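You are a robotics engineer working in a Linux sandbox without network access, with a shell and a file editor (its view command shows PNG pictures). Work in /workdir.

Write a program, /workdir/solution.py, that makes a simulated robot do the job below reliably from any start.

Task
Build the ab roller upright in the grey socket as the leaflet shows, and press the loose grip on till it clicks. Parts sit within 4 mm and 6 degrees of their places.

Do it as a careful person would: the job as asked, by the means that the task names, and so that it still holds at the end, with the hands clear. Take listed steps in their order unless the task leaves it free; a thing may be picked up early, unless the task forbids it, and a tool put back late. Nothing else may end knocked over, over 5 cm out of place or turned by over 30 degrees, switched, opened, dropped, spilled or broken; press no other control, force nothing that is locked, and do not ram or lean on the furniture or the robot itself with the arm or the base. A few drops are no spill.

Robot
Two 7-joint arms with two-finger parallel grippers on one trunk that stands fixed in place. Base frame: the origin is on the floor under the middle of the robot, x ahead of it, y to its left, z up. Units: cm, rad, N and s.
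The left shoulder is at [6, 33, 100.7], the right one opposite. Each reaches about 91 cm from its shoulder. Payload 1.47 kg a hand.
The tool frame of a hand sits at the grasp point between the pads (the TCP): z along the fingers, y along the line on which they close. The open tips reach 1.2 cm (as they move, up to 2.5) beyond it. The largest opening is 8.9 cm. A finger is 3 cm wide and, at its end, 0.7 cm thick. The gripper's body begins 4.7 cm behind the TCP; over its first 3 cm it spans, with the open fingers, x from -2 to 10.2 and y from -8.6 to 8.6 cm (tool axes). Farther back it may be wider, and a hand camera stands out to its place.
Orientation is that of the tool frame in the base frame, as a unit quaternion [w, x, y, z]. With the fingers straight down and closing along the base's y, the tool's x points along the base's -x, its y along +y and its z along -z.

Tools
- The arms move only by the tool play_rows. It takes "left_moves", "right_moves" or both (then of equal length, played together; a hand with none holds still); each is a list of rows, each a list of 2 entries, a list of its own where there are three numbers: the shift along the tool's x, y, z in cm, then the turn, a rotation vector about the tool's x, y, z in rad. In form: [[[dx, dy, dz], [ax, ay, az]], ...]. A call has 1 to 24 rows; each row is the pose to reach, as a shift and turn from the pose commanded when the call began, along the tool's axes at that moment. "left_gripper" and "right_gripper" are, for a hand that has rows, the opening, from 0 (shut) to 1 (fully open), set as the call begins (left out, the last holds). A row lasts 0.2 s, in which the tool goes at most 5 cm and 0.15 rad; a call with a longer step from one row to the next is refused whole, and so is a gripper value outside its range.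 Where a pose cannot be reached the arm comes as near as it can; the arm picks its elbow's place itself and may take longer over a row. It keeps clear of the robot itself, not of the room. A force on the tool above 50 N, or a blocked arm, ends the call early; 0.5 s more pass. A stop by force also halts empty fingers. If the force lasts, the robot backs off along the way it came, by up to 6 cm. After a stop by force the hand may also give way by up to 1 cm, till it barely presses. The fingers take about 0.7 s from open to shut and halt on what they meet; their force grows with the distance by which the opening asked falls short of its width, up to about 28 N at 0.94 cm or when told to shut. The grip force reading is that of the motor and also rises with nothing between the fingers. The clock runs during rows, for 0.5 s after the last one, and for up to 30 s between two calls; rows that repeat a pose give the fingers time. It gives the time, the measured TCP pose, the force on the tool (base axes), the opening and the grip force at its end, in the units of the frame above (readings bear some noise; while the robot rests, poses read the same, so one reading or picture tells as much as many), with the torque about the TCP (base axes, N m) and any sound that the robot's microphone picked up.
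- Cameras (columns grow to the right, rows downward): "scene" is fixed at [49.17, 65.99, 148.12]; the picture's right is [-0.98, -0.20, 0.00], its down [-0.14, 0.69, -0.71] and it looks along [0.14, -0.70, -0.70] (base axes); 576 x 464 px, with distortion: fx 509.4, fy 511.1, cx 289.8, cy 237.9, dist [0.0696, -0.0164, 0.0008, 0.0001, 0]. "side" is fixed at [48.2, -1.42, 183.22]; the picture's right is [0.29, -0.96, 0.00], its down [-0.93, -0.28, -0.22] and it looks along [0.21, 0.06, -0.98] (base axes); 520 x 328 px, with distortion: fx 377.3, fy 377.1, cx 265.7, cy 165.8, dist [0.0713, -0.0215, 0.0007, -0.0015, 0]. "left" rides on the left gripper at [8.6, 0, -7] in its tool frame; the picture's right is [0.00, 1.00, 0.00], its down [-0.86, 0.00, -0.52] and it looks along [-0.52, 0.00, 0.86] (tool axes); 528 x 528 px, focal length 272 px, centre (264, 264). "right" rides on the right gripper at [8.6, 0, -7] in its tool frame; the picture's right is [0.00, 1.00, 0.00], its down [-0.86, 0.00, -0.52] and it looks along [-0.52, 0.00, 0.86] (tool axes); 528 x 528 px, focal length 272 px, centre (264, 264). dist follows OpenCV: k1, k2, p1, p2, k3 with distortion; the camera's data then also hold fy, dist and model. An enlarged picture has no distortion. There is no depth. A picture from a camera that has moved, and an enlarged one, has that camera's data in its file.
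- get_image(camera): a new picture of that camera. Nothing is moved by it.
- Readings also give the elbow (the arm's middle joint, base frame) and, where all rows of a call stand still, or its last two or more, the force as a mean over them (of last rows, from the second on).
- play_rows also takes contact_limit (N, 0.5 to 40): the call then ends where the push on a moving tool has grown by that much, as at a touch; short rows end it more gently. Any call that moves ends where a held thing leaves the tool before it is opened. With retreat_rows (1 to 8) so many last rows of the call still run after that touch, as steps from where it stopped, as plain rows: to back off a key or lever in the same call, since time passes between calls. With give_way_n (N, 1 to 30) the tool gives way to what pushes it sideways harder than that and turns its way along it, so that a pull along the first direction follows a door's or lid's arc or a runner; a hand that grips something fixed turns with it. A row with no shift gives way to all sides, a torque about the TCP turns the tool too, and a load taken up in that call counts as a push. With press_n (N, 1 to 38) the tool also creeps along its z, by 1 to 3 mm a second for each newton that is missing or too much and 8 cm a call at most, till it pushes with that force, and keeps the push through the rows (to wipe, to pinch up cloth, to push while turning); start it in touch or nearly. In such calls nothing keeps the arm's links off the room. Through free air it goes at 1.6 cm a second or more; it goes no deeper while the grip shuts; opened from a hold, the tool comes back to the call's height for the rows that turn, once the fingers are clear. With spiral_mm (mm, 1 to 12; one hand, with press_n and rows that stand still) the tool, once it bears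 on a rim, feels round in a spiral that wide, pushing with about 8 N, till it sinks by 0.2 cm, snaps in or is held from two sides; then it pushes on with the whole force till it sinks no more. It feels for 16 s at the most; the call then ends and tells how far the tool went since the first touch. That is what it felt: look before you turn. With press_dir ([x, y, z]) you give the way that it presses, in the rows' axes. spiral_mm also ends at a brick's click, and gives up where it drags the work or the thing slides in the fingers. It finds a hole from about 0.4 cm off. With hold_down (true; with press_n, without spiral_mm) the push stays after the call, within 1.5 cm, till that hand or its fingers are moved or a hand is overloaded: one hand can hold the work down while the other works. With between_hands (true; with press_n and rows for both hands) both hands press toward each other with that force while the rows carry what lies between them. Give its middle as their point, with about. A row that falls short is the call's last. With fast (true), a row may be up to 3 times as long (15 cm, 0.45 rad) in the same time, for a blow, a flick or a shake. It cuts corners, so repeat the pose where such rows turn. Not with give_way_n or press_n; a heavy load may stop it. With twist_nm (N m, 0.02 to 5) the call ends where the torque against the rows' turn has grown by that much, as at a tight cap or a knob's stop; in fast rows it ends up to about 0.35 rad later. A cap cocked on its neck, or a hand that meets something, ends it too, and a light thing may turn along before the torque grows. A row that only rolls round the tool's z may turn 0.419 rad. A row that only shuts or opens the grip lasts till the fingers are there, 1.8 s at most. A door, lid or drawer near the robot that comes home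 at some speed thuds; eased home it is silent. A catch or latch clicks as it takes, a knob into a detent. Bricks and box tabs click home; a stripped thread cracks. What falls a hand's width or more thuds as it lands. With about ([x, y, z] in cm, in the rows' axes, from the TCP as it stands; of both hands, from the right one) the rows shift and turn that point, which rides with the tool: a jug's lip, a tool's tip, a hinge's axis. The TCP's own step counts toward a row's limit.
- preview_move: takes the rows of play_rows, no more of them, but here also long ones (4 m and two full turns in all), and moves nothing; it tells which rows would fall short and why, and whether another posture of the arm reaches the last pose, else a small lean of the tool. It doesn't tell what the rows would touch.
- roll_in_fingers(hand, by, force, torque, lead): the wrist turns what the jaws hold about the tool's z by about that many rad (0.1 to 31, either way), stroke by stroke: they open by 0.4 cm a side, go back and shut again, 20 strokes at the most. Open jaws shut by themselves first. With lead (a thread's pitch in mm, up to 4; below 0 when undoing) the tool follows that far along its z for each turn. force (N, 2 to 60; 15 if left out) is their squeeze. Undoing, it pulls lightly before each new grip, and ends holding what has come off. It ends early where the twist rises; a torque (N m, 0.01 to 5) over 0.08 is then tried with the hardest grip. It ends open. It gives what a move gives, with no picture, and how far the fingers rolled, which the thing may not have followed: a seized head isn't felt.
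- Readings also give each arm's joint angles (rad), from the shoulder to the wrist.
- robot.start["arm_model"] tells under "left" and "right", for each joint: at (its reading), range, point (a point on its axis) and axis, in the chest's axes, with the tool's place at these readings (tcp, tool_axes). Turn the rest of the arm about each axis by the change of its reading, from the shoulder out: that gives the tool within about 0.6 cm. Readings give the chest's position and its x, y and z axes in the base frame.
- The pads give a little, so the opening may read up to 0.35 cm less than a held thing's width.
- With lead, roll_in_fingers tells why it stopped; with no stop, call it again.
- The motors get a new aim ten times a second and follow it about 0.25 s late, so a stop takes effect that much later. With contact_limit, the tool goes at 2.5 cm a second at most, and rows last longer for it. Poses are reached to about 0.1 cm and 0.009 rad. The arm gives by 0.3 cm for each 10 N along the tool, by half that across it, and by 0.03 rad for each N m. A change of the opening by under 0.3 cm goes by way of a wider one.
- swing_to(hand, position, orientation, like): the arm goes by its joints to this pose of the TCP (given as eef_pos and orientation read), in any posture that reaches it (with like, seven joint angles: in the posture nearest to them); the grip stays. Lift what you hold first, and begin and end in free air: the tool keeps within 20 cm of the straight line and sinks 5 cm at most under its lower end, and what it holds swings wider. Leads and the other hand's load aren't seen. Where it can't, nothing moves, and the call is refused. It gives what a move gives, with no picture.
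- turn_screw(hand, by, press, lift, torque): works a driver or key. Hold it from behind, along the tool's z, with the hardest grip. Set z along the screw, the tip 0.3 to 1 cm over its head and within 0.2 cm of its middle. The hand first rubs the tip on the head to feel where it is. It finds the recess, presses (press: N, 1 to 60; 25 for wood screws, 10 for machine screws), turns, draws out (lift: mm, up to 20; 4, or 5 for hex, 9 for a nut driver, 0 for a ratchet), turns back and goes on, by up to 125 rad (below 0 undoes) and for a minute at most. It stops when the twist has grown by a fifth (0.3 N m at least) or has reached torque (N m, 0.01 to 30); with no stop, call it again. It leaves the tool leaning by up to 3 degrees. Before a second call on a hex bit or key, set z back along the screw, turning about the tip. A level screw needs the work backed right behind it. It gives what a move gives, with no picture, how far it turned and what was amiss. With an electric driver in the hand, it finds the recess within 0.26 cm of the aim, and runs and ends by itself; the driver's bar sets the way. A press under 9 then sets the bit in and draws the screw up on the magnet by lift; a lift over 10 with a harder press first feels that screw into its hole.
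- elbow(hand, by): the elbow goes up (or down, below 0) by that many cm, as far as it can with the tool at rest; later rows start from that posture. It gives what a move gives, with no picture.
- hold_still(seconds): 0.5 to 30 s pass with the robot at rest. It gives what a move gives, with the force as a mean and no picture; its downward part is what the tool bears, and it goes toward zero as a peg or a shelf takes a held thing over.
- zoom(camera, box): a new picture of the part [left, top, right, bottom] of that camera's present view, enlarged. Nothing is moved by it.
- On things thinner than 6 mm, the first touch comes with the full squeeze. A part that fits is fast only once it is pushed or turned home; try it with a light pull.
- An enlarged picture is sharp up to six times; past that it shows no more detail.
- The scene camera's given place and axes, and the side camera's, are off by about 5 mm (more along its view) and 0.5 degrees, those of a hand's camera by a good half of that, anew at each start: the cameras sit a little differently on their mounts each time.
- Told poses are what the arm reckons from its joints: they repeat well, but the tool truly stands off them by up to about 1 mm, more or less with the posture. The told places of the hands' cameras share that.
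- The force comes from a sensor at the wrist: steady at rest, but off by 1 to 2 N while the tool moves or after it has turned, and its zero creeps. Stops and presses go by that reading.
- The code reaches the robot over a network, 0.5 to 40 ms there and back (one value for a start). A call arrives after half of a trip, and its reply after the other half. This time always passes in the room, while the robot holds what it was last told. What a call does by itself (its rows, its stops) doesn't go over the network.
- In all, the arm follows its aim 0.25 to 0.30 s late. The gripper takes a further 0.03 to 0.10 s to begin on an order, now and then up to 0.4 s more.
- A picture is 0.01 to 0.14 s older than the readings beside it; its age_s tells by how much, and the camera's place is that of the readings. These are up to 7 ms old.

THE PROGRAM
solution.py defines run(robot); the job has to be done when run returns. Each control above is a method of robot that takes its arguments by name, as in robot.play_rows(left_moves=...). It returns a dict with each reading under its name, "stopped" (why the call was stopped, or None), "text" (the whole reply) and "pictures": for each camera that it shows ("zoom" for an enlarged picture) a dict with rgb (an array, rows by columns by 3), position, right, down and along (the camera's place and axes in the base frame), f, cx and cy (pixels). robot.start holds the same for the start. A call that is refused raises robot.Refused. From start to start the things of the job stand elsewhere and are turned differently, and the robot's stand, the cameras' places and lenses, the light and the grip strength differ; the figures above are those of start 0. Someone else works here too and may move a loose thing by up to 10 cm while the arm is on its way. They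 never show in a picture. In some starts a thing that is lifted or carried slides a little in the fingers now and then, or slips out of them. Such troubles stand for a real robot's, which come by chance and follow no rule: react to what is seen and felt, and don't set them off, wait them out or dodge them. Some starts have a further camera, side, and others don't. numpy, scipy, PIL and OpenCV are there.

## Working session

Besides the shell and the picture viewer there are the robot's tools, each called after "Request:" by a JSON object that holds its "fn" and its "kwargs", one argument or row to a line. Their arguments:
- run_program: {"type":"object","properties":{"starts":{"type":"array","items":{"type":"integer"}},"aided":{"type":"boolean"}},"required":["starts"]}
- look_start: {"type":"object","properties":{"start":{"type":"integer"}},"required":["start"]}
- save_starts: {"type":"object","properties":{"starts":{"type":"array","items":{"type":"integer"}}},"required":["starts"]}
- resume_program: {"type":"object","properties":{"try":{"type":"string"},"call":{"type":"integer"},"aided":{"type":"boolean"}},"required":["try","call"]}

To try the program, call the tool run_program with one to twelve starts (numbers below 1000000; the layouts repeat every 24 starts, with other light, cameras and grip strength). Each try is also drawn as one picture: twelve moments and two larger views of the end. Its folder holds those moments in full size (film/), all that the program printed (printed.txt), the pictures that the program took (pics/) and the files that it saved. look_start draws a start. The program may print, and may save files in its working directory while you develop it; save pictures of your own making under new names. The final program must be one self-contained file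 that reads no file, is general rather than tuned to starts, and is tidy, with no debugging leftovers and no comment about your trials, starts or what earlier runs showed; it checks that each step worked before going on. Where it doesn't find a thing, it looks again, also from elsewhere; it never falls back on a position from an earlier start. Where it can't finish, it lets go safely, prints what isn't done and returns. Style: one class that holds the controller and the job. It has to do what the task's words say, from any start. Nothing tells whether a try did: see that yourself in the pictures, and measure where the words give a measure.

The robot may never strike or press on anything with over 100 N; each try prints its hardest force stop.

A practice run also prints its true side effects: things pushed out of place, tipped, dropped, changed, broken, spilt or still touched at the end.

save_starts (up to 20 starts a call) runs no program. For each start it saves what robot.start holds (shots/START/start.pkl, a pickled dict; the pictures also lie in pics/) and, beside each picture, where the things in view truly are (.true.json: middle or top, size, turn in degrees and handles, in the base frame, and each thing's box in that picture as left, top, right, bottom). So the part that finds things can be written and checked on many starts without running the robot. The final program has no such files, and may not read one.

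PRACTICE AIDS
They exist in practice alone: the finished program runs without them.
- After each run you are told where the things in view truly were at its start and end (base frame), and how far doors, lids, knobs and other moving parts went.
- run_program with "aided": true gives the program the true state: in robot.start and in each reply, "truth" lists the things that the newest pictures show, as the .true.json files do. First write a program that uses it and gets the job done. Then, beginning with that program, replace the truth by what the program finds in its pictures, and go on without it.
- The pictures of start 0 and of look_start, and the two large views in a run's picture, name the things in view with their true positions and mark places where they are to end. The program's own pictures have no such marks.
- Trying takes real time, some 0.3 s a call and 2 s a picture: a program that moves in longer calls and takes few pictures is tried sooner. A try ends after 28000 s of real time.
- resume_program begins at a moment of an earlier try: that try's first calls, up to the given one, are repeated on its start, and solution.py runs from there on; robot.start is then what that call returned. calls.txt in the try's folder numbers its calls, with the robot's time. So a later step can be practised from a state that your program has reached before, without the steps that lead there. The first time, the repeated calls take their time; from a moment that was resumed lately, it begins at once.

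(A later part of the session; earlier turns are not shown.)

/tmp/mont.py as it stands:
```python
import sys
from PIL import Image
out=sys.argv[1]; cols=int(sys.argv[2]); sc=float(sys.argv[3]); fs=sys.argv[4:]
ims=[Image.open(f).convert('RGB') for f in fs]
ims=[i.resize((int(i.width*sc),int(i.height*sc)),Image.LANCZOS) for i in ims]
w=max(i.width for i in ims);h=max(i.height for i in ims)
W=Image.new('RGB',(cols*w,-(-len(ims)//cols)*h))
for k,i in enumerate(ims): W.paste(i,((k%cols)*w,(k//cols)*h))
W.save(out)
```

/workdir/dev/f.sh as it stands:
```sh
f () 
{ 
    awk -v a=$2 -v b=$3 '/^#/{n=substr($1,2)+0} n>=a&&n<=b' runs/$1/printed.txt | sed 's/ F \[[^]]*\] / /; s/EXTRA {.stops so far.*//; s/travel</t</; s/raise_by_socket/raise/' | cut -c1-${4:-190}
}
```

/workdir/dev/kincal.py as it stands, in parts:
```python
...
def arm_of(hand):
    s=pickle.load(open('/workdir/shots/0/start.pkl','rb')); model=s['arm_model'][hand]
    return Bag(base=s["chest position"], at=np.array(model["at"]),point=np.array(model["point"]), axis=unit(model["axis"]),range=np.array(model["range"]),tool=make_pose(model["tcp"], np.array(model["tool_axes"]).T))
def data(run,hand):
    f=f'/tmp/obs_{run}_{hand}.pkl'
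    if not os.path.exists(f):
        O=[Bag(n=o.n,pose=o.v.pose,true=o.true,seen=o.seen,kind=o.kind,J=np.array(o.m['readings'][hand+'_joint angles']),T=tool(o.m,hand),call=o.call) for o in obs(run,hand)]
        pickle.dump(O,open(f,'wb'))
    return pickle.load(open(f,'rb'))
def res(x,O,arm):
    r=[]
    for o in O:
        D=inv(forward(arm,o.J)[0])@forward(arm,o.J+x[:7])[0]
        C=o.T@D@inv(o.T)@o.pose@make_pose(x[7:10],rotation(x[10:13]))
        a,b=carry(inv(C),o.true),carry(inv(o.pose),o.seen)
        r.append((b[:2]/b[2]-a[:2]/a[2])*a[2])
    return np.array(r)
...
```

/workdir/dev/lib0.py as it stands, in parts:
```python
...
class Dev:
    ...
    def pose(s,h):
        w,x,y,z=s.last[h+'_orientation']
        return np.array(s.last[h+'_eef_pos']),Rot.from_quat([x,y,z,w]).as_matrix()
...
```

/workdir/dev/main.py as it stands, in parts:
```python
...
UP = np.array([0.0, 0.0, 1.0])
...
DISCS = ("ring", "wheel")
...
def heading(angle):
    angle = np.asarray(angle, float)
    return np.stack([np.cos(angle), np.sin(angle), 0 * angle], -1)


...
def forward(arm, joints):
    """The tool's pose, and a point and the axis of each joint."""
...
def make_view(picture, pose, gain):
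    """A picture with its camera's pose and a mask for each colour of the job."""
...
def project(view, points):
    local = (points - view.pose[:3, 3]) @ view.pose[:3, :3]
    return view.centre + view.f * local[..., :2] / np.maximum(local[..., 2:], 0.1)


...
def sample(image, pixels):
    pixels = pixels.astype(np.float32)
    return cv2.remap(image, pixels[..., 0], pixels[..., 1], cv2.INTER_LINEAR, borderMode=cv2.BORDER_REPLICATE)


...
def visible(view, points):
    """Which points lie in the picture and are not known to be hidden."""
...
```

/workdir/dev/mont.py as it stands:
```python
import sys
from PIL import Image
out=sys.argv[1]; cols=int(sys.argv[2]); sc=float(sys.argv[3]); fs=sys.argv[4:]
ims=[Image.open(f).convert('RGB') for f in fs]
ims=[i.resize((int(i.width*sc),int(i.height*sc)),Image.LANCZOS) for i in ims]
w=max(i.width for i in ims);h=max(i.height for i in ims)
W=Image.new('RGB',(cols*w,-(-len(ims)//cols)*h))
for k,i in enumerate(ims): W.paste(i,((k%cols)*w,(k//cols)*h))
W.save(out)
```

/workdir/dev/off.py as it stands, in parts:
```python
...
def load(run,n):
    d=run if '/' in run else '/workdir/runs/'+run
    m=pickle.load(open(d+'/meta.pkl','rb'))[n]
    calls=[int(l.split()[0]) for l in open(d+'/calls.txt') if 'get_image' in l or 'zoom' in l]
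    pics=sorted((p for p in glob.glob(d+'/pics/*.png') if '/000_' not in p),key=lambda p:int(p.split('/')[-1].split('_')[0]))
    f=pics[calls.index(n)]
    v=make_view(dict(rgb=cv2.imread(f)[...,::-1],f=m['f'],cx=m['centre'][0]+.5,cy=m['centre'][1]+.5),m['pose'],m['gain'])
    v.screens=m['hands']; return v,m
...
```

```bash
cd /workdir; . dev/f.sh; f 036_start1203 410 440 260 | grep -v 'fit fit_disc'; echo; grep -n 'Trouble\|^!!\|=====' runs/036_start1203/printed.txt | tail -32 | cut -c1-200
```

```text
#410 586.0 swing<t<put_down r [70.52, -35.43, 91.04] J [-0.3, 0.6, 0.1, 1.5, 0.7, 1.1, -1.9] w 3.72 27.7 IN [-1.3 -0.1  2.1] tilt 4  
#411 587.8 swing<t<put_down r [70.6, -40.31, 86.05] J [-0.4, 0.8, 0.1, 1.2, 0.6, 1.3, -2.0] w 3.72 28.0 IN [-1.2 -0.1  2.1] tilt 3  
#412 589.1 swing<t<put_down r [70.59, -45.03, 81.06] J [-0.4, 1.1, 0.1, 0.8, 0.5, 1.5, -2.1] w 3.72 28.3 IN [-1.3 -0.1  2.1] tilt 4  
#413 594.3 put_down<free_hand r [70.6, -45.13, 77.0] J [-0.4, 1.2, 0.1, 0.8, 0.5, 1.4, -2.1] w 3.72 27.6 IN [-1.3 -0.1  2. ] tilt 3 STOP in row 23 (right hand): touch; the 
#414 596.5 set_fingers<let_go<put_down r [70.61, -45.11, 76.89] J [-0.4, 1.2, 0.1, 0.8, 0.5, 1.4, -2.1] w 5.2 0.0 IN [-1.3 -0.1  2. ] tilt 0  
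#415 598.5 let_go<put_down<free_hand r [70.65, -45.12, 82.91] J [-0.4, 1.1, 0.1, 0.8, 0.4, 1.5, -2.1] w 5.2 0.1   
#416 602.4 set_fingers<t<aim_camera r [70.64, -45.12, 82.88] J [-0.4, 1.1, 0.1, 0.8, 0.4, 1.5, -2.1] w 8.88 0.0   
#417 604.1 t<aim_camera<find_built_in r [65.76, -51.05, 85.24] J [-0.5, 1.0, 0.1, 0.9, 0.4, 1.6, -2.2] w 8.88 0.1  STOP in row 6 (right hand): the arm was blocked (forearm on somet EXTRA {'the right forearm leant on something, up to 43 N': '', 'hardest press o
Trouble: the right hand did not arrive (stopped in row 6 (right hand): the arm was blocked (forearm on something outside); the commanded pose is now the measured one).
===== ring 1
#418 607.6 swing<t<aim_camera r [62.58, -47.91, 88.36] J [-0.6, 0.6, 0.1, 1.5, 0.5, 1.3, -2.1] w 8.88 0.0   EXTRA {'the right forearm leant on something, up to 19 N': '', 'hardest press of base, trunk or arm so far': '41 N', 'stops so far': 1}
#419 608.7 swing<t<aim_camera r [59.56, -44.76, 91.42] J [-0.5, 0.4, 0.1, 1.8, 0.7, 1.1, -2.0] w 8.88 0.1   EXTRA {'hardest press of base, trunk or arm so far': '41 N', 'stops so far': 1}
#420 609.8 swing<t<aim_camera r [56.4, -41.57, 94.57] J [-0.5, 0.1, 0.1, 2.1, 0.8, 1.0, -1.8] w 8.88 0.0   EXTRA {'hardest press of base, trunk or arm so far': '41 N', 'stops so far': 1}
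#421 610.9 swing<t<aim_camera r [53.28, -38.5, 97.64] J [-0.3, -0.2, -0.0, 2.3, 0.8, 0.8, -1.6] w 8.88 0.1   EXTRA {'hardest press of base, trunk or arm so far': '41 N', 'stops so far': 1}
#422 612.1 swing<t<aim_camera r [50.19, -35.34, 100.77] J [-0.1, -0.4, -0.1, 2.5, 0.7, 0.6, -1.2] w 8.88 0.0   EXTRA {'hardest press of base, trunk or arm so far': '41 N', 'stops so far': 1}
#423 613.5 swing<t<aim_camera r [47.11, -32.14, 103.89] J [0.1, -0.6, -0.1, 2.7, 0.3, 0.5, -0.6] w 8.88 0.1   EXTRA {'hardest press of base, trunk or arm so far': '41 N', 'stops so far': 1}
#424 614.9 swing<t<aim_camera r [43.98, -29.0, 107.0] J [0.1, -0.8, 0.0, 2.7, 0.0, 0.6, -0.0] w 8.88 0.1   EXTRA {'hardest press of base, trunk or arm so far': '41 N', 'stops so far': 1}
#425 616.0 swing<t<aim_camera r [46.92, -25.43, 103.63] J [0.2, -0.7, 0.0, 2.8, 0.0, 0.3, 0.0] w 8.88 0.0   EXTRA {'hardest press of base, trunk or arm so far': '41 N', 'stops so far': 1}
#426 617.2 swing<t<aim_camera r [49.93, -21.83, 100.34] J [0.2, -0.4, 0.1, 2.8, 0.0, -0.1, 0.0] w 8.88 0.0   EXTRA {'hardest press of base, trunk or arm so far': '41 N', 'stops so far': 1}
#427 618.3 swing<t<aim_camera r [52.9, -18.34, 97.05] J [0.3, -0.2, 0.1, 2.8, 0.1, -0.5, -0.0] w 8.88 0.0   EXTRA {'hardest press of base, trunk or arm so far': '41 N', 'stops so far': 1}
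#428 619.5 swing<t<aim_camera r [55.85, -14.77, 93.73] J [0.3, 0.2, 0.1, 2.7, 0.0, -0.8, -0.0] w 8.88 0.1   EXTRA {'hardest press of base, trunk or arm so far': '41 N', 'stops so far': 1}
#429 620.6 swing<t<aim_camera r [58.9, -11.18, 90.38] J [0.4, 0.5, 0.0, 2.5, 0.0, -1.0, -0.0] w 8.88 0.0   EXTRA {'hardest press of base, trunk or arm so far': '41 N', 'stops so far': 1}
#430 621.5 t<aim_camera<find_built_in r [58.89, -11.18, 90.39] J [0.4, 0.5, 0.0, 2.5, 0.0, -1.0, -0.0] w 8.88 0.0   EXTRA {'hardest press of base, trunk or arm so far': '41 N', 'stops so far': 1}
   fit find_built_in ring pic 431 [71.09 -6.18 86.47] z [-0.   0.  57.3] yaw -90 sup 0.00 err [ 0.59 38.82 11.97] tilt 0 yaw -134.0
#432 623.2 t<aim_camera<find_built_in r [61.27, -20.43, 92.13] J [0.3, 0.3, -0.0, 2.5, -0.0, -0.8, 0.0] w 8.88 0.1   EXTRA {'hardest press of base, trunk or arm so far': '41 N', 'stops so far': 1}
   fit find_built_in ring pic 433 [71.09 -6.18 86.47] z [-0.   0.  57.3] yaw -90 sup 0.00 err [ 0.59 38.82 11.97] tilt 0 yaw -134.0
#434 625.6 t<aim_camera<find_built_in r [51.77, -2.72, 94.09] J [0.5, 0.2, 0.1, 2.6, 0.0, -0.7, -0.0] w 8.88 0.1   EXTRA {'hardest press of base, trunk or arm so far': '41 N', 'stops so far': 1}
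   fit find_built_in ring pic 435 [71.09 -6.18 86.47] z [-0.   0.  57.3] yaw -90 sup 0.00 err [ 0.59 38.82 11.97] tilt 0 yaw -134.0
#436 626.9 swing<t<go_home r [50.18, -7.97, 96.64] J [0.4, -0.1, 0.1, 2.7, 0.1, -0.5, -0.0] w 8.88 0.0   EXTRA {'hardest press of base, trunk or arm so far': '41 N', 'stops so far': 1}
#437 627.9 swing<t<go_home r [48.66, -13.23, 99.28] J [0.4, -0.3, 0.1, 2.8, 0.1, -0.2, -0.0] w 8.88 0.0   EXTRA {'hardest press of base, trunk or arm so far': '41 N', 'stops so far': 1}
#438 629.1 swing<t<go_home r [47.09, -18.57, 101.82] J [0.3, -0.6, 0.0, 2.8, -0.0, 0.1, 0.1] w 8.88 0.0   EXTRA {'hardest press of base, trunk or arm so far': '41 N', 'stops so far': 1}
#439 630.1 swing<t<go_home r [45.51, -23.78, 104.47] J [0.2, -0.7, 0.0, 2.8, -0.0, 0.4, 0.0] w 8.88 0.0   EXTRA {'hardest press of base, trunk or arm so far': '41 N', 'stops so far': 1}
#440 631.1 swing<t<go_home r [43.99, -29.02, 107.04] J [0.1, -0.8, 0.0, 2.7, -0.0, 0.6, 0.0] w 8.88 0.0   EXTRA {'hardest press of base, trunk or arm so far': '41 N', 'stops so far': 1}
   survey ring [61.11 45.07 74.5 ] 1.00; grip [ 54.75 -42.43  79.11] 1.00; ring [ 70.54 -44.76  74.5 ] 0.99; wheel [72.88 20.76 75.5 ] 0.98; wheel [ 73.89 -26.4   75.5 ] 0.96

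30:===== axle 0
82:===== axle 0
91:===== ring 1
203:Trouble: the ring does not go in.
204:===== ring 1
274:!! makeshift left cost 5.8 lean 0.60 out [0. 0. 1.] at [ 53.9 -22.5  74.5]
307:===== ring 1
342:!! makeshift right cost 1.9 lean 0.90 out [0. 0. 1.] at [ 54.3 -30.3  74.7]
373:===== ring 1
486:Trouble: the ring does not go in.
487:===== ring 1
504:Trouble: the right hand did not arrive (stopped in row 6 (right hand): the arm was blocked (forearm on something outside); the commanded pose is now the measured one).
505:===== ring 1
557:!! makeshift right cost 8.0 lean 0.60 out [0. 0. 1.] at [ 70.5 -45.3  74.4]
587:===== ring 1
623:!! makeshift right cost 7.8 lean 0.60 out [0. 0. 1.] at [ 70.4 -45.   74.5]
652:===== ring 1
688:!! makeshift right cost 8.0 lean 0.60 out [0. 0. 1.] at [ 71.4 -44.   74.4]
719:===== ring 1
755:!! makeshift right cost 2.3 lean 0.60 out [0. 0. 1.] at [ 70.2 -45.1  74.8]
780:===== ring 1
816:!! makeshift right cost 9.5 lean 0.20 out [0. 0. 1.] at [ 70.  -45.1  74.3]
845:===== ring 1
876:!! makeshift right cost 7.8 lean 0.60 out [0. 0. 1.] at [ 70.2 -45.3  74.4]
905:===== ring 1
941:!! makeshift right cost 9.7 lean 0.20 out [0. 0. 1.] at [ 70.4 -45.1  74.4]
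972:===== ring 1
1076:Trouble: the ring does not go in.
1077:===== ring 1
```

```bash
cd /workdir; . dev/f.sh; f 036_start1200 135 162 200 | grep -v 'swing<' | uniq | cut -c1-190 | awk '/fit see_held/{c++; if(c>6) next} {print}'; export PYTHONPATH=dev:$PYTHONPATH; cat > /tmp/a.py <<'E'
from kincal import *
X=[]
for d in sorted(glob.glob('runs/03[23]_*')):
    for hand in ('right',):
        run=d[5:]; O=data(run,hand); arm=arm_of(hand)
        s=least_squares(lambda x:np.r_[res(x,O,arm).ravel()/0.05,x/np.r_[[.004]*7,[.2]*3,[.008]*3]],np.zeros(13))
        X.append(s.x); print(run,len(O),(s.x[:7]*1e3).round(1),(s.x[10:]*1e3).round(1),res(s.x,O,arm).std(0))
print(np.std(X,0)*1e3)
E
python -B /tmp/a.py
```

```text
   survey ring [ 54.45 -25.52  74.5 ] 1.00; wheel [73.88 14.21 75.5 ] 0.97; grip [ 54.45 -41.88  79.08] 0.96; wheel [ 75.92 -24.73  75.5 ] 0.96
#142 193.5 t<aim_camera<measure r [70.17, -25.27, 92.86] J [0.1, 0.4, -0.0, 1.7, 0.0, 0.7, -0.0] w 8.84 0.0   
#144 195.8 t<aim_camera<measure r [64.55, -26.05, 87.58] J [0.1, 0.3, 0.0, 2.4, 0.0, -0.3, -0.0] w 8.84 0.1   
   fit fit_disc wheel pic 145 [ 75.73 -24.66  75.5 ] z [ 0.   0.  57.3] yaw -0 sup 0.90 err [ 0.03 -0.06 -0.  ] tilt 0 yaw -41.0
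   measured wheel [ 75.73 -24.66  75.5 ] z [ 0.   0.  57.3] yaw 31 sup 0.90 err [ 0.03 -0.06 -0.  ] tilt 0 yaw -41.0
   plan right cost 2.3 lean 0.52 out [0. 0. 1.] at [ 75.7 -24.7  75.5]
#146 197.9 set_fingers<t<take r [64.55, -26.06, 87.59] J [0.1, 0.3, 0.0, 2.4, 0.0, -0.3, -0.0] w 3.64 0.0   
#147 199.8 t<take r [76.73, -31.83, 81.27] J [-0.2, 0.7, 0.3, 1.7, -0.1, 0.2, -0.2] w 3.64 0.0   
   fit take wheel pic 149 [ 75.67 -24.64  75.5 ] z [ 0.   0.  57.3] yaw 31 sup 0.67 err [-0.03 -0.04 -0.  ] tilt 0 yaw -41.0
#150 203.7 take r [76.59, -31.72, 77.19] J [-0.1, 0.8, 0.1, 1.7, 0.2, 0.2, -0.4] w 3.64 0.1   
#151 205.3 set_fingers<take r [76.57, -31.74, 77.15] J [-0.1, 0.8, 0.1, 1.7, 0.2, 0.2, -0.4] w 1.89 28.4   
#152 207.3 take r [76.49, -31.82, 82.19] J [-0.1, 0.7, 0.1, 1.7, 0.2, 0.3, -0.4] w 1.89 28.1 IN [-0.2 -7.   1.7] tilt 1  
#153 208.9 t<raise<bring r [72.43, -31.08, 82.2] J [-0.1, 0.6, 0.1, 1.9, 0.2, 0.2, -0.4] w 1.89 27.8 IN [-0.4 -7.   1.7] tilt 0  
#154 212.5 t<raise<bring r [75.1, -30.22, 108.06] J [-0.1, 0.4, 0.2, 1.4, 0.2, 0.9, -0.5] w 1.89 28.3 IN [-0.3 -7.1  1.7] tilt 1  
   fit see_held wheel pic 155 [ 73.04 -23.43 106.25] z [ 0.19 -0.56 57.3 ] yaw 40 sup 0.83 err [ 0.04 -0.03 -0.15] tilt 1 yaw -31.0
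   fit see_held wheel pic 155 [ 72.89 -23.42 106.12] z [14.08  1.06 55.53] yaw 40 sup 0.63 err [-0.11 -0.02 -0.28] tilt 1 yaw -31.0
   fit see_held wheel pic 155 [ 73.52 -23.21 103.61] z [-11.18  -2.1   56.16] yaw 40 sup 0.33 err [ 0.52  0.19 -2.79] tilt 1 yaw -31.0
   fit see_held wheel pic 155 [ 72.93 -23.44 106.16] z [11.4   4.06 56.01] yaw 40 sup 0.65 err [-0.07 -0.04 -0.24] tilt 1 yaw -31.0
   fit see_held wheel pic 155 [ 72.89 -23.41 106.13] z [14.74  0.65 55.37] yaw 41 sup 0.62 err [-0.11 -0.01 -0.27] tilt 1 yaw -31.0
   fit see_held wheel pic 155 [ 73.41 -23.27 103.03] z [-8.56  0.   56.66] yaw 43 sup 0.26 err [ 0.41  0.13 -3.37] tilt 1 yaw -31.0
#156 215.9 t<bring r [74.82, -12.0, 108.36] J [0.1, 0.5, 0.2, 1.2, 0.1, 0.9, -0.4] w 1.89 28.7 IN [-0.3 -7.1  1.7] tilt 0  
Trouble: the wheel is not seen to sit well in the fingers.
===== wheel 2
#158 218.0 draw_off<put_down<free_hand r [74.77, -12.02, 110.08] J [0.1, 0.5, 0.2, 1.2, 0.1, 1.0, -0.4] w 1.89 27.7 IN [-0.4 -7.1  1.7] tilt 0  
#159 221.0 t<put_down<free_hand r [76.22, -31.63, 110.17] J [-0.1, 0.3, 0.1, 1.7, 0.1, 0.4, -0.3] w 1.89 27.9 IN [-0.2 -7.1  1.7] tilt 17  
#160 224.8 t<put_down<free_hand r [76.18, -31.41, 82.04] J [-0.1, 0.7, 0.2, 1.9, 0.1, -0.3, -0.4] w 1.89 28.0 IN [-0.2 -7.1  1.8] tilt 17  
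#161 228.6 put_down<free_hand r [76.19, -31.48, 79.65] J [-0.1, 0.8, 0.2, 1.9, 0.1, -0.3, -0.4] w 1.89 28.0 IN [-0.2 -7.   1.6] tilt 16 STOP in row 16 (right hand): touch; the 
#162 230.2 set_fingers<let_go<put_down r [76.18, -31.46, 79.69] J [-0.1, 0.8, 0.2, 1.9, 0.1, -0.3, -0.4] w 3.6 0.0 IN [-1.6 -6.6  3.3] tilt 0  
032_start82 25 [ 1.1  1.5  1.1 -0.  -0.6 -0.3  0.8] [-3.2 -1.3  0.3] [0.03 0.04]
032_start83 23 [ 2.6  1.7 -2.3 -1.3 -0.9 -0.7  0.1] [-4.9  3.4  3. ] [0.04 0.03]
032_start84 24 [-0.1  0.7  0.7  0.2 -0.2 -1.2  1.5] [-1.9 -6.6  1. ] [0.02 0.04]
032_start85 22 [-2.1  1.5  0.3 -1.5  0.5  0.2  0.1] [-0.8  0.4  2.4] [0.04 0.03]
032_start86 24 [-2.2 -0.2  0.4  0.4  0.5 -1.7  0.6] [ 4.4 -3.2  0.9] [0.04 0.05]
032_start87 26 [1.1 0.2 0.7 1.3 0.4 0.9 0.2] [ 2.   0.  -0.3] [0.02 0.04]
032_start88 28 [ 0.1  0.5 -0.7  0.2  1.5 -0.7 -1.5] [-0.6  5.8 -2.7] [0.04 0.03]
032_start89 30 [ 3.3 -1.4 -0.5 -1.  -0.7  2.8 -0.3] [3.  4.3 0.9] [0.04 0.04]
032_start90 25 [-1.4  0.2  1.1 -0.8  0.7  0.2  0.2] [-6.4 -3.4 -1.6] [0.02 0.03]
032_start91 23 [ 1.3 -0.3  0.3 -2.1 -0.4  0.5  1.1] [ 2.9 -1.3  1.8] [0.03 0.05]
032_start92 24 [ 2.1  1.2  0.9 -1.1  0.5  0.2 -0.4] [-1.3  3.1 -0.2] [0.03 0.04]
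032_start93 28 [-2.9 -1.   2.7  0.1  0.4 -1.8 -0.4] [ 2.7 -1.9 -2.3] [0.02 0.03]
033_start100 24 [-1.8  1.2  0.8  1.2  1.7  0.5  0.3] [0.8 0.  0.2] [0.02 0.03]
033_start101 32 [0.6 0.4 0.6 0.7 0.6 0.5 0.4] [-2.7 -1.2  0.2] [0.04 0.05]
033_start102 25 [-2.9  0.2 -0.1 -0.6  0.8 -0.6  0.9] [-4.6 -1.8  2.8] [0.02 0.02]
033_start103 24 [-2.1  0.9  0.8 -1.8 -0.1  1.1  0. ] [-4.5 -0.7  0.8] [0.03 0.05]
033_start104 30 [ 3.6  0.3 -1.  -0.8 -0.4  4.2  0.5] [ 3.8  0.5 -0.1] [0.02 0.03]
033_start105 28 [-3.  -0.3  0.8  0.5  0.7 -0.5 -0.1] [ 0.2 -0.7  0.4] [0.03 0.05]
033_start94 24 [ 1.6  2.8  0.2 -0.9 -0.4  0.5  0.1] [6.8 1.4 0.4] [0.03 0.04]
033_start95 22 [ 0.5 -1.4  1.   0.2 -0.5  3.6  0.8] [ 1.2 -0.7  1.7] [0.04 0.04]
033_start96 23 [ 1.8  0.2  0.6 -0.3 -0.4 -0.1 -0. ] [-1.   3.7  0.2] [0.03 0.04]
033_start97 33 [-2.7 -0.5  0.8  1.2  0.4 -2.8 -0.8] [-2.9 -0.2 -1.6] [0.04 0.04]
033_start98 27 [-0.9  1.7 -0.4 -1.7 -0.7 -1.8  0.1] [-3.3 -0.7  1.6] [0.02 0.05]
033_start99 26 [ 0.1  0.5  0.3  0.1 -0.6  0.1  0.4] [-0.2 -2.1 -0.6] [0.03 0.04]
[ 2.02  1.    0.91  0.96  0.69  1.6   0.6  86.29 54.06 51.59  3.28  2.68  1.44]
```

```bash
cd /workdir; . dev/f.sh; f 036_start1200 156 157 200 | cut -c1-150; export PYTHONPATH=dev:$PYTHONPATH; cat > /tmp/a.py <<'E'
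from kincal import *
for n in (149,155,157):
    v,m=load('036_start1200',n)
    cv2.imwrite(f'/tmp/k{n}.png',v.masks['blue'].astype(np.uint8)*255)
    cv2.imwrite(f'/tmp/r{n}.png',(v.rgb.clip(0,1)*255).astype(np.uint8)[...,::-1])
T,at,ax=forward(arm_of('right'),np.array([-0.5, 1.0, 0.1, 0.9, 0.4, 1.6, -2.2]))
print(T[:3,3],at,ax[5])
E
python -B /tmp/a.py; python dev/mont.py /tmp/m.png 3 0.8 /tmp/r149.png /tmp/r155.png /tmp/r157.png /tmp/k149.png /tmp/k155.png /tmp/k157.png
```

```text
#156 215.9 t<bring r [74.82, -12.0, 108.36] J [0.1, 0.5, 0.2, 1.2, 0.1, 0.9, -0.4] w 1.89 28.7 IN [-0.3 -7.1  1.7] tilt 0  
   fit see_held wheel pic 157 [ 71.03  -6.   106.42] z [ 9.81  6.93 56.03] yaw 54 sup 0.69 err [-0.07 -0.1  -0.28] tilt 0 yaw -17.0
   fit see_held wheel pic 157 [ 70.98  -5.98 106.4 ] z [14.9   3.81 55.2 ] yaw 54 sup 0.67 err [-0.12 -0.08 -0.3 ] tilt 0 yaw -17.0
   fit see_held wheel pic 157 [ 70.67  -6.43 104.72] z [ 9.54  7.59 55.99] yaw 55 sup 0.47 err [-0.43 -0.53 -1.98] tilt 0 yaw -17.0
   fit see_held wheel pic 157 [ 71.03  -6.   106.42] z [10.02  6.96 55.99] yaw 54 sup 0.69 err [-0.07 -0.1  -0.28] tilt 0 yaw -17.0
   fit see_held wheel pic 157 [ 70.99  -5.98 106.4 ] z [14.49  4.11 55.28] yaw 55 sup 0.68 err [-0.11 -0.08 -0.3 ] tilt 0 yaw -17.0
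   fit see_held wheel pic 157 [ 70.68  -6.41 104.83] z [10.97  8.44 55.6 ] yaw 57 sup 0.44 err [-0.42 -0.51 -1.87] tilt 0 yaw -17.0
   fit see_held wheel pic 157 [ 71.03  -6.   106.41] z [ 9.59  6.9  56.07] yaw 54 sup 0.68 err [-0.07 -0.1  -0.29] tilt 0 yaw -17.0
   fit see_held wheel pic 157 [ 70.99  -5.98 106.38] z [13.48  4.41 55.52] yaw 53 sup 0.69 err [-0.11 -0.08 -0.32] tilt 0 yaw -17.0
   fit see_held wheel pic 157 [ 71.34  -5.91 103.26] z [-9.   -3.87 56.46] yaw 54 sup 0.24 err [ 0.24 -0.01 -3.44] tilt 0 yaw -17.0
   fit see_held wheel pic 157 [ 70.94  -6.08 106.47] z [22.43 15.85 50.29] yaw 55 sup 0.58 err [-0.16 -0.18 -0.23] tilt 0 yaw -17.0
   fit see_held wheel pic 157 [ 70.81  -6.26 105.49] z [17.22 12.66 53.16] yaw 57 sup 0.49 err [-0.29 -0.36 -1.21] tilt 0 yaw -17.0
   fit see_held wheel pic 157 [ 70.7   -6.4  104.87] z [10.51  8.77 55.64] yaw 59 sup 0.45 err [-0.4  -0.5  -1.83] tilt 0 yaw -17.0
   fit see_held wheel pic 157 [ 71.13  -5.95 106.5 ] z [-0.06 -0.78 57.29] yaw 54 sup 0.70 err [ 0.03 -0.05 -0.2 ] tilt 0 yaw -17.0
   fit see_held wheel pic 157 [ 70.52  -6.33 105.82] z [-1.9  -6.08 56.94] yaw 55 sup 0.59 err [-0.58 -0.43 -0.88] tilt 0 yaw -17.0
   fit see_held wheel pic 157 [ 71.66  -5.76 103.46] z [-22.82 -14.3   50.58] yaw 56 sup 0.46 err [ 0.56  0.14 -3.24] tilt 0 yaw -17.0
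   fit see_held wheel pic 157 [ 70.98  -5.98 106.41] z [15.87  3.47 54.95] yaw 54 sup 0.67 err [-0.12 -0.08 -0.29] tilt 0 yaw -17.0
   fit see_held wheel pic 157 [ 71.01  -5.99 106.4 ] z [10.86  6.21 55.92] yaw 54 sup 0.69 err [-0.09 -0.09 -0.3 ] tilt 0 yaw -17.0
   fit see_held wheel pic 157 [ 70.99  -5.98 106.47] z [19.41  1.63 53.89] yaw 55 sup 0.68 err [-0.11 -0.08 -0.23] tilt 0 yaw -17.0
   fit see_held wheel pic 157 [ 71.63  -6.73 103.97] z [-12.15  15.9   53.69] yaw 54 sup 0.41 err [ 0.53 -0.83 -2.73] tilt 0 yaw -17.0
   fit see_held wheel pic 157 [ 70.99  -5.98 106.4 ] z [13.64  4.82 55.45] yaw 54 sup 0.68 err [-0.11 -0.08 -0.3 ] tilt 0 yaw -17.0
   fit see_held wheel pic 157 [ 71.    -5.99 106.47] z [19.72  1.67 53.77] yaw 55 sup 0.69 err [-0.1  -0.09 -0.23] tilt 0 yaw -17.0
Trouble: the wheel is not seen to sit well in the fingers.
===== wheel 2
[ 66.29 -49.6   85.47] [[  6.02 -33.   100.71]
 [  6.02 -33.   100.71]
 [ 27.65 -44.82 116.54]
 [ 30.39 -45.71 112.15]
 [ 62.04 -60.5  108.49]
 [ 62.04 -60.5  108.49]
 [ 67.69 -57.91  97.86]] [0.5  0.75 0.44]
```

View /tmp/m.png

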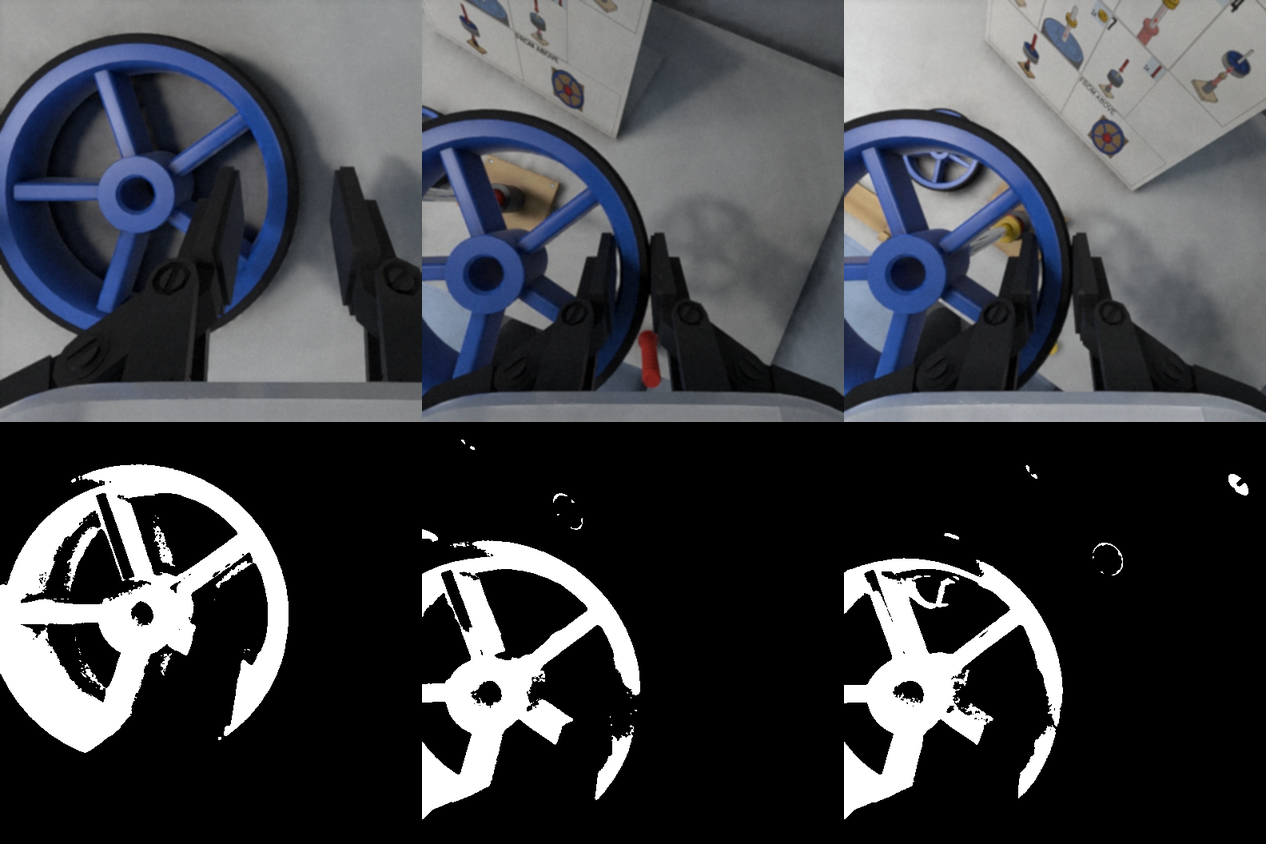

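```bash
cd /workdir; export PYTHONPATH=dev:$PYTHONPATH; ls runs | sed 's/_.*//' | uniq -c | tr '\n' ' '; cat > dev/colstat.py <<'E'
from off import *
import os
S={k:[] for k in ('wheel','ring','tyre','floor','table','wood')}
ang=heading(np.linspace(0,2*np.pi,72,endpoint=False))
rng=np.random.default_rng(0)
runs=[d for d in sorted(glob.glob('runs/0[23]*')) if os.path.exists(d+'/meta.pkl') and os.path.exists(d+'/pics')]
for ri,d in enumerate(runs):
    try: M=pickle.load(open(d+'/meta.pkl','rb'))
    except Exception as e: print(d,e); continue
    calls=[int(l.split()[0]) for l in open(d+'/calls.txt') if 'get_image' in l or 'zoom' in l]
    pics=sorted((p for p in glob.glob(d+'/pics/*.png') if '/000_' not in p),key=lambda p:int(p.split('/')[-1].split('_')[0]))
    if len(calls)!=len(pics): continue
    for n,m in M.items():
        if not m['truth'] or n not in calls or n>420: continue
        v=make_view(dict(rgb=cv2.imread(pics[calls.index(n)])[...,::-1],f=m['f'],cx=m['centre'][0]+.5,cy=m['centre'][1]+.5),m['pose'],m['gain']); v.screens=m['hands']
        hsv=cv2.cvtColor(v.rgb,cv2.COLOR_RGB2HSV); hsv[...,2]/=np.percentile(hsv[::4,::4,2],85)
        def add(k,P):
            P=P[((P-v.eye)@v.pose[:3,2])>3]
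            if len(P)==0: return
            P=P[visible(v,P)]
            if len(P): S[k].append(np.c_[sample(hsv,project(v,P)[None])[0],np.full(len(P),ri),np.full(len(P),n)])
        for t in m['truth']:
            k=t['name'].split()[-1]; c=np.array(t['centre'],float)
            if k in DISCS and t['tilt']<2 and norm(c-v.eye)<(36 if k=='wheel' else 26) and not any(u is not t and 'axle' not in u['name'] and u['centre'][2]>c[2] and norm((c-u['centre'])[:2])<14 for u in m['truth']):
                if k=='wheel': add(k,c+6.95*ang+1.3*UP); add('tyre',c+7.72*ang+1.4*UP)
                else: add(k,c+1.45*ang+.5*UP)
        add('floor',np.c_[rng.uniform(30,46,60),rng.uniform(-60,60,60),np.full(60,74.)]) if v.eye[0]>50 else None
pickle.dump((runs,{k:np.concatenate(v) for k,v in S.items() if v}),open('/tmp/col.pkl','wb'))
E
time python -B dev/colstat.py
```

```text
      1 003       1 004       1 005       1 007       1 008       6 009       8 010       4 011       8 012       8 013       1 014       8 015       6 016       1 017       1 018       6 019       6 020       4 021       4 022       4 023       3 024       8 025       1 026       1 027       1 028       1 029       8 030       1 031      12 032      12 033       1 034      12 035       2 036 
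real	2m5.310s
user	1m53.739s
sys	0m15.515s
```

```bash
cd /workdir; python dev/mont.py /tmp/m.png 3 0.85 shots/0/pics/*scene.png shots/5/pics/*scene.png shots/11/pics/*scene.png shots/0/pics/*side.png runs/035_start1203/pics/397_left.png runs/035_start1203/pics/394_right.png
```

```text
(no output)
```

View /tmp/m.png

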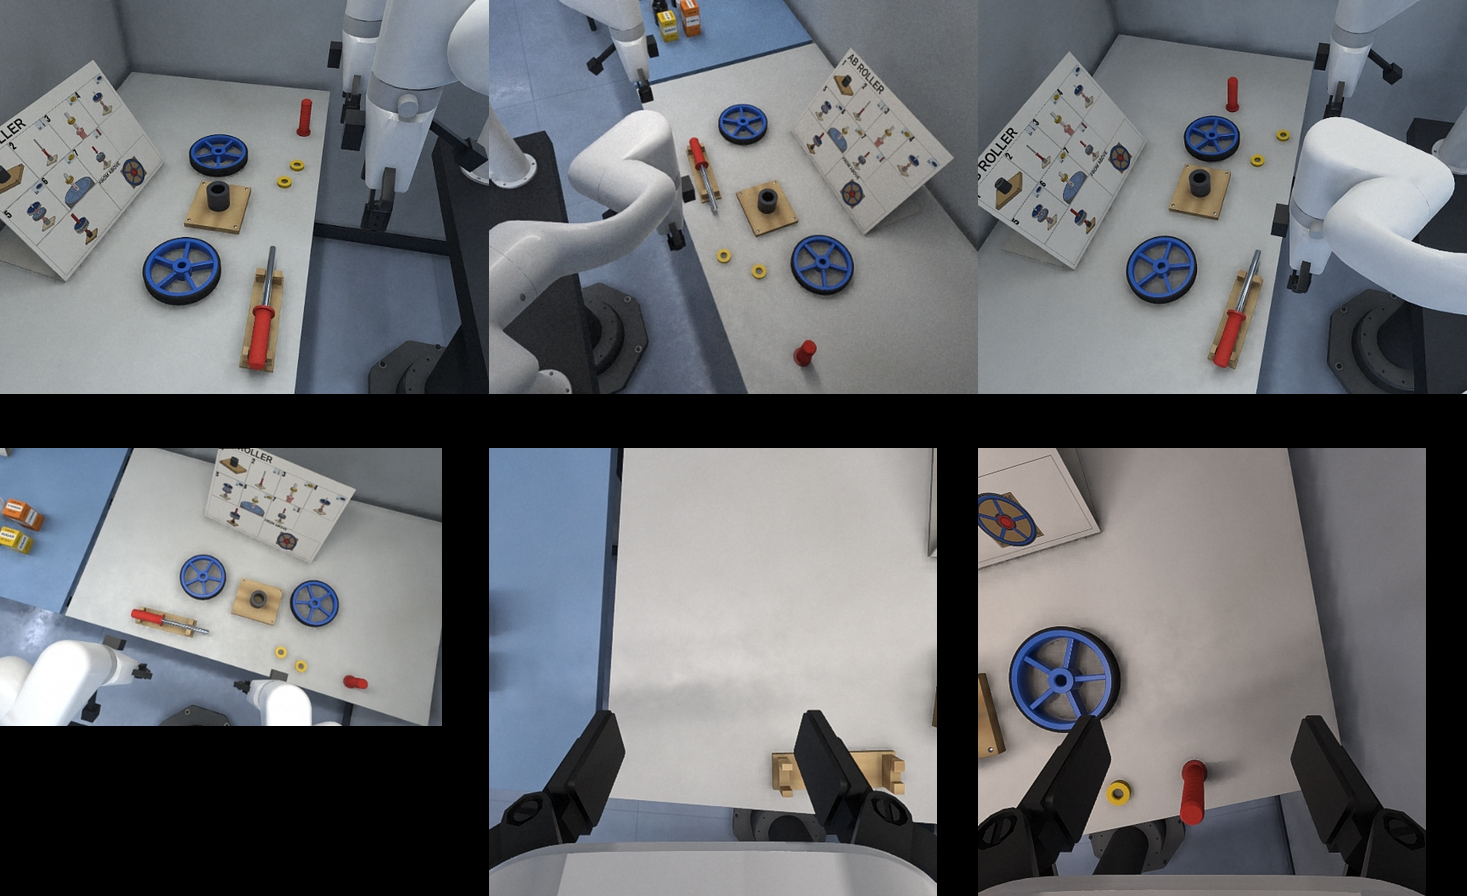

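```bash
cd /workdir; export PYTHONPATH=dev:$PYTHONPATH; cat > /tmp/a.py <<'E'
from off import *
runs,S=pickle.load(open('/tmp/col.pkl','rb'))
Q=(.1,.5,1,3,10,50,90,97,99,99.9)
for k,a in S.items():
    print(k,len(a))
    for nm,x in (('hue',a[:,0]),('sat',a[:,1]),('val',a[:,2]),('chr',a[:,1]*a[:,2])): print('  ',nm,np.percentile(x,Q))
def worst(k,rule):
    a=S[k]; ok=rule(*a[:,:3].T); key=a[:,3]*1000+a[:,4]; u,i,c=np.unique(key,return_inverse=True,return_counts=True)
    f=np.bincount(i,ok)/c; f,u=f[c>=20],u[c>=20]
    print(k,'mean',ok.mean().round(4),'pics <.9,.8,.6:',[(f<t).sum() for t in(.9,.8,.6)],'of',len(f),[(runs[int(x//1000)][5:],int(x%1000),round(y,2)) for x,y in zip(u[np.argsort(f)[:8]],np.sort(f)[:8].tolist())])
old=lambda h,s,v:(h>205)&(h<250)&(s>.4)&(v>.22)
worst('wheel',old); print(old(*S['tyre'][:,:3].T).mean(),old(*S['floor'][:,:3].T).mean())
worst('ring',lambda h,s,v:(h>39)&(h<66)&(s>.52)&(v>.2))
im=np.zeros((500,1500,3),np.float32)
for k,ch in (('wheel',0),('tyre',2),('floor',1)):
    a=S[k]; b=a[(a[:,0]>205)&(a[:,0]<250)]
    im[:,:750,ch]=np.log1p(cv2.resize(np.histogram2d(1-b[:,1],b[:,2],(100,150),((0,1),(0,1.5)))[0],(750,500),interpolation=0))
    b=a[a[:,2]>.3]
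    im[:,750:,ch]=np.log1p(cv2.resize(np.histogram2d(1-b[:,1],b[:,0],(100,75),((0,1),(185,260)))[0],(750,500),interpolation=0))
im=(im/8*255).clip(0,255).astype(np.uint8); im[::50]=90; im[:,::50]=90
cv2.imwrite('/tmp/m.png',im)
E
python -B /tmp/a.py; . dev/f.sh; f 036_start1203 800 909 190 | grep -v 'fit fit_disc\|swing<' | grep -n 'thread\|ease\|draw\|put_down\|Trouble\|let_go\|heard' | tail -32
```

```text
wheel 64509
   hue [217.05 218.64 218.93 219.37 219.89 221.59 224.13 225.21 226.   227.53]
   sat [0.35 0.4  0.42 0.46 0.51 0.66 0.74 0.76 0.78 0.82]
   val [0.17 0.22 0.26 0.51 0.83 0.98 1.06 1.1  1.15 1.2 ]
   chr [0.12 0.15 0.18 0.3  0.48 0.63 0.72 0.74 0.79 0.86]
ring 61857
   hue [40.81 41.47 41.81 42.46 43.55 45.74 47.46 48.79 51.12 56.47]
   sat [0.46 0.48 0.49 0.52 0.57 0.67 0.77 0.81 0.82 0.86]
   val [0.23 0.34 0.44 0.58 0.76 1.04 1.13 1.17 1.19 1.21]
   chr [0.16 0.23 0.3  0.37 0.45 0.69 0.82 0.86 0.9  0.94]
tyre 64364
   hue [  8.83  16.68  21.84  34.05 121.59 225.37 258.72 295.89 323.54 346.21]
   sat [0.   0.   0.   0.01 0.02 0.06 0.15 0.27 0.4  0.64]
   val [0.01 0.02 0.04 0.1  0.18 0.24 0.57 0.9  0.97 1.09]
   chr [0.   0.   0.   0.   0.01 0.01 0.03 0.05 0.11 0.35]
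floor 11817
   hue [ 87.5  196.71 202.75 209.09 213.48 217.93 222.57 228.67 238.87 299.86]
   sat [0.01 0.03 0.04 0.06 0.11 0.23 0.28 0.64 0.71 0.76]
   val [0.08 0.1  0.1  0.12 0.17 0.66 0.96 1.08 1.19 1.4 ]
   chr [0.   0.01 0.01 0.01 0.02 0.16 0.24 0.32 0.64 0.79]
wheel mean 0.9897 pics <.9,.8,.6: [np.int64(86), np.int64(10), np.int64(1)] of 1198 [('036_start1200', 157, 0.56), ('020_start53', 109, 0.73), ('036_start1200', 155, 0.74), ('020_start53', 107, 0.74), ('033_start100', 179, 0.75), ('033_start99', 155, 0.79), ('022_start62', 229, 0.79), ('032_start93', 167, 0.79)]
0.005857311540612765 0.05365151899805365
ring mean 0.9741 pics <.9,.8,.6: [np.int64(92), np.int64(34), np.int64(1)] of 861 [('032_start83', 233, 0.58), ('025_start75', 282, 0.62), ('025_start73', 258, 0.64), ('032_start83', 229, 0.65), ('033_start97', 317, 0.67), ('025_start75', 115, 0.68), ('032_start86', 237, 0.69), ('032_start83', 117, 0.69)]
6:#805 1112.5 ease_down<thread r [70.43, -6.74, 103.8] J [0.5, 0.3, -0.1, 2.0, -0.1, -0.2, 0.2] w 3.68 27.6 IN [-1.4 -0.4  2.1] tilt 18  EXTRA {'hardest press of base, trunk or arm so far': '4
7:#806 1115.3 thread r [70.37, -6.68, 103.4] J [0.5, 0.3, -0.1, 2.0, -0.1, -0.2, 0.2] w 3.68 27.8 IN [-1.4 -0.3  2.1] tilt 18 STOP in row 11 (right hand): touch; the EXTRA {'hardest press of b
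8:#807 1117.2 thread r [70.48, -6.73, 106.37] J [0.5, 0.3, -0.1, 2.0, -0.1, -0.1, 0.1] w 3.68 27.9 IN [-1.4 -0.4  2.1] tilt 18  EXTRA {'hardest press of base, trunk or arm so far': '41 N', 'st
9:#808 1118.5 thread r [70.08, -6.27, 105.04] J [0.5, 0.3, -0.1, 2.0, -0.1, -0.2, 0.1] w 3.68 27.1 IN [-1.3 -0.4  2.1] tilt 18  EXTRA {'hardest press of base, trunk or arm so far': '41 N', 'st
11:#810 1119.5 thread r [70.15, -6.21, 104.84] J [0.5, 0.3, -0.1, 2.0, -0.1, -0.2, 0.2] w 3.68 27.2 IN [-1.3 -0.3  2.1] tilt 18  EXTRA {'hardest press of base, trunk or arm so far': '41 N', 'st
12:#811 1121.2 thread r [70.18, -6.25, 104.65] J [0.5, 0.3, -0.1, 2.0, -0.1, -0.2, 0.2] w 3.68 27.6 IN [-1.4 -0.4  2. ] tilt 18 STOP in row 6 (right hand): touch; the  EXTRA {'hardest press of 
13:#812 1126.5 ease_down<thread r [70.18, -6.4, 104.57] J [0.5, 0.3, -0.2, 2.0, -0.1, -0.2, 0.2] w 3.68 27.1 IN [-1.4 -0.3  2.1] tilt 18  EXTRA {'hardest press of base, trunk or arm so far': '4
14:#813 1129.2 thread r [70.18, -6.49, 103.35] J [0.5, 0.3, -0.2, 2.0, -0.1, -0.2, 0.2] w 3.68 27.8 IN [-1.4 -0.3  2.1] tilt 18 STOP in row 11 (right hand): touch; the EXTRA {'hardest press of 
15:#814 1131.1 thread r [70.21, -6.46, 106.37] J [0.5, 0.3, -0.1, 2.0, -0.1, -0.1, 0.1] w 3.68 27.4 IN [-1.4 -0.3  2.1] tilt 17  EXTRA {'hardest press of base, trunk or arm so far': '41 N', 'st
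16:#815 1132.4 thread r [69.8, -6.54, 105.04] J [0.5, 0.3, -0.1, 2.0, -0.1, -0.2, 0.1] w 3.68 28.0 IN [-1.4 -0.4  2.1] tilt 18  EXTRA {'hardest press of base, trunk or arm so far': '41 N', 'sto
18:#817 1133.4 thread r [69.8, -6.54, 104.79] J [0.5, 0.3, -0.2, 2.0, -0.1, -0.2, 0.1] w 3.68 27.3 IN [-1.4 -0.4  2.1] tilt 18  EXTRA {'hardest press of base, trunk or arm so far': '41 N', 'sto
19:#818 1136.7 thread r [69.87, -6.56, 103.37] J [0.5, 0.3, -0.2, 2.0, -0.1, -0.2, 0.1] w 3.68 27.9 IN [-1.4 -0.3  2.1] tilt 18 STOP in row 14 (right hand): touch; the EXTRA {'hardest press of 
20:#819 1142.0 ease_down<thread r [69.88, -6.77, 103.28] J [0.5, 0.3, -0.2, 2.0, -0.1, -0.2, 0.1] w 3.68 27.5 IN [-1.4 -0.4  2.1] tilt 18  EXTRA {'hardest press of base, trunk or arm so far': '
21:#820 1144.2 thread r [70.09, -6.64, 103.22] J [0.5, 0.3, -0.1, 2.0, -0.1, -0.2, 0.1] w 3.68 27.7 IN [-1.4 -0.4  2.1] tilt 17 STOP in row 8 (right hand): touch; the  EXTRA {'hardest press of 
22:#821 1146.1 thread r [70.11, -6.72, 106.23] J [0.5, 0.3, -0.1, 2.0, -0.1, -0.2, 0.1] w 3.68 27.5 IN [-1.4 -0.3  2.1] tilt 17  EXTRA {'hardest press of base, trunk or arm so far': '41 N', 'st
23:#822 1147.4 thread r [70.1, -6.82, 105.05] J [0.5, 0.3, -0.2, 2.0, -0.1, -0.2, 0.2] w 3.68 27.8 IN [-1.4 -0.4  2.1] tilt 16  EXTRA {'hardest press of base, trunk or arm so far': '41 N', 'sto
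25:#824 1148.5 thread r [70.16, -6.92, 104.79] J [0.5, 0.3, -0.1, 2.0, -0.1, -0.2, 0.2] w 3.68 28.0 IN [-1.3 -0.4  2. ] tilt 16  EXTRA {'hardest press of base, trunk or arm so far': '41 N', 'st
26:#825 1152.0 thread r [70.13, -6.85, 103.32] J [0.5, 0.3, -0.1, 2.0, -0.1, -0.2, 0.2] w 3.68 27.3 IN [-1.4 -0.4  2.1] tilt 17 STOP in row 15 (right hand): touch; the EXTRA {'hardest press of 
27:#826 1157.3 ease_down<thread r [70.15, -6.95, 103.22] J [0.5, 0.3, -0.1, 2.0, -0.1, -0.2, 0.2] w 3.68 27.1 IN [-1.4 -0.3  2. ] tilt 16  EXTRA {'hardest press of base, trunk or arm so far': '
28:#827 1159.4 thread r [70.21, -6.75, 103.17] J [0.5, 0.3, -0.1, 2.0, -0.1, -0.2, 0.1] w 3.68 27.5 IN [-1.3 -0.4  2. ] tilt 15 STOP in row 8 (right hand): touch; the  EXTRA {'hardest press of 
29:#828 1161.3 thread r [70.25, -6.76, 106.23] J [0.5, 0.3, -0.1, 2.0, -0.1, -0.2, 0.1] w 3.68 27.6 IN [-1.4 -0.3  2.1] tilt 15  EXTRA {'hardest press of base, trunk or arm so far': '41 N', 'st
30:Trouble: the ring does not go in.
32:#829 1162.4 draw_off<put_down<free_hand r [70.23, -6.74, 107.07] J [0.4, 0.3, -0.1, 2.0, -0.1, -0.1, 0.1] w 3.68 27.5 IN [-1.3 -0.4  2. ] tilt 15  EXTRA {'hardest press of base, trunk or arm
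33:#840 1180.4 put_down<free_hand r [69.82, -45.33, 77.15] J [-0.5, 1.0, 0.1, 1.2, 0.6, 1.2, -2.2] w 3.68 27.4 IN [-1.2 -0.1  2.2] tilt 6 STOP in row 21 (right hand): touch; the EXTRA {'hardest
34:#841 1181.9 set_fingers<let_go<put_down r [69.82, -45.33, 77.15] J [-0.5, 1.0, 0.1, 1.2, 0.6, 1.2, -2.2] w 5.2 0.1 IN [-1.3 -0.2  2.4] tilt 0  EXTRA {'hardest press of base, trunk or arm so 
35:#842 1183.8 let_go<put_down<free_hand r [69.85, -45.36, 83.12] J [-0.5, 0.9, 0.1, 1.2, 0.6, 1.2, -2.1] w 5.2 0.1   EXTRA {'hardest press of base, trunk or arm so far': '41 N', 'stops so far'
56:#893 1246.5 thread l [70.19, -5.69, 105.15] J [0.5, 0.4, 0.0, 1.7, -0.1, -0.1, 0.1] w 3.68 27.9 IN [-1.3  0.   1.9] tilt 0  EXTRA {'hardest press of base, trunk or arm so far': '41 N', 'stop
58:#895 1247.5 thread l [70.35, -5.44, 104.89] J [0.5, 0.5, 0.1, 1.7, -0.1, -0.1, 0.0] w 3.68 27.4 IN [-1.3  0.   1.8] tilt 0  EXTRA {'hardest press of base, trunk or arm so far': '41 N', 'stop
59:#896 1251.6 thread l [70.28, -5.56, 102.22] J [0.5, 0.5, 0.1, 1.8, -0.1, -0.1, 0.0] w 3.68 27.3 IN [-1.3 -0.1  1.9] tilt 0  EXTRA {'hardest press of base, trunk or arm so far': '41 N', 'stop
64:#901 1263.2 set_fingers<let_go l [70.28, -5.5, 88.39] J [0.5, 0.8, 0.0, 1.8, -0.1, -0.4, 0.0] w 5.16 0.0 IN [-5.7  0.2  4.3] tilt 125  EXTRA {'hardest press of base, trunk or arm so far': '4
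65:#902 1265.7 let_go l [64.35, -1.81, 91.19] J [0.5, 0.5, -0.0, 2.1, -0.1, -0.5, 0.0] w 5.16 0.1   EXTRA {'hardest press of base, trunk or arm so far': '41 N', 'stops so far': 1}
66:#909 1273.9 set_fingers<go_home<withdraw l [44.01, 28.96, 107.04] J [0.1, -0.8, 0.0, 2.7, 0.0, 0.6, 0.0] w 8.88 0.1   EXTRA {'hardest press of base, trunk or arm so far': '41 N', 'stops so f
```

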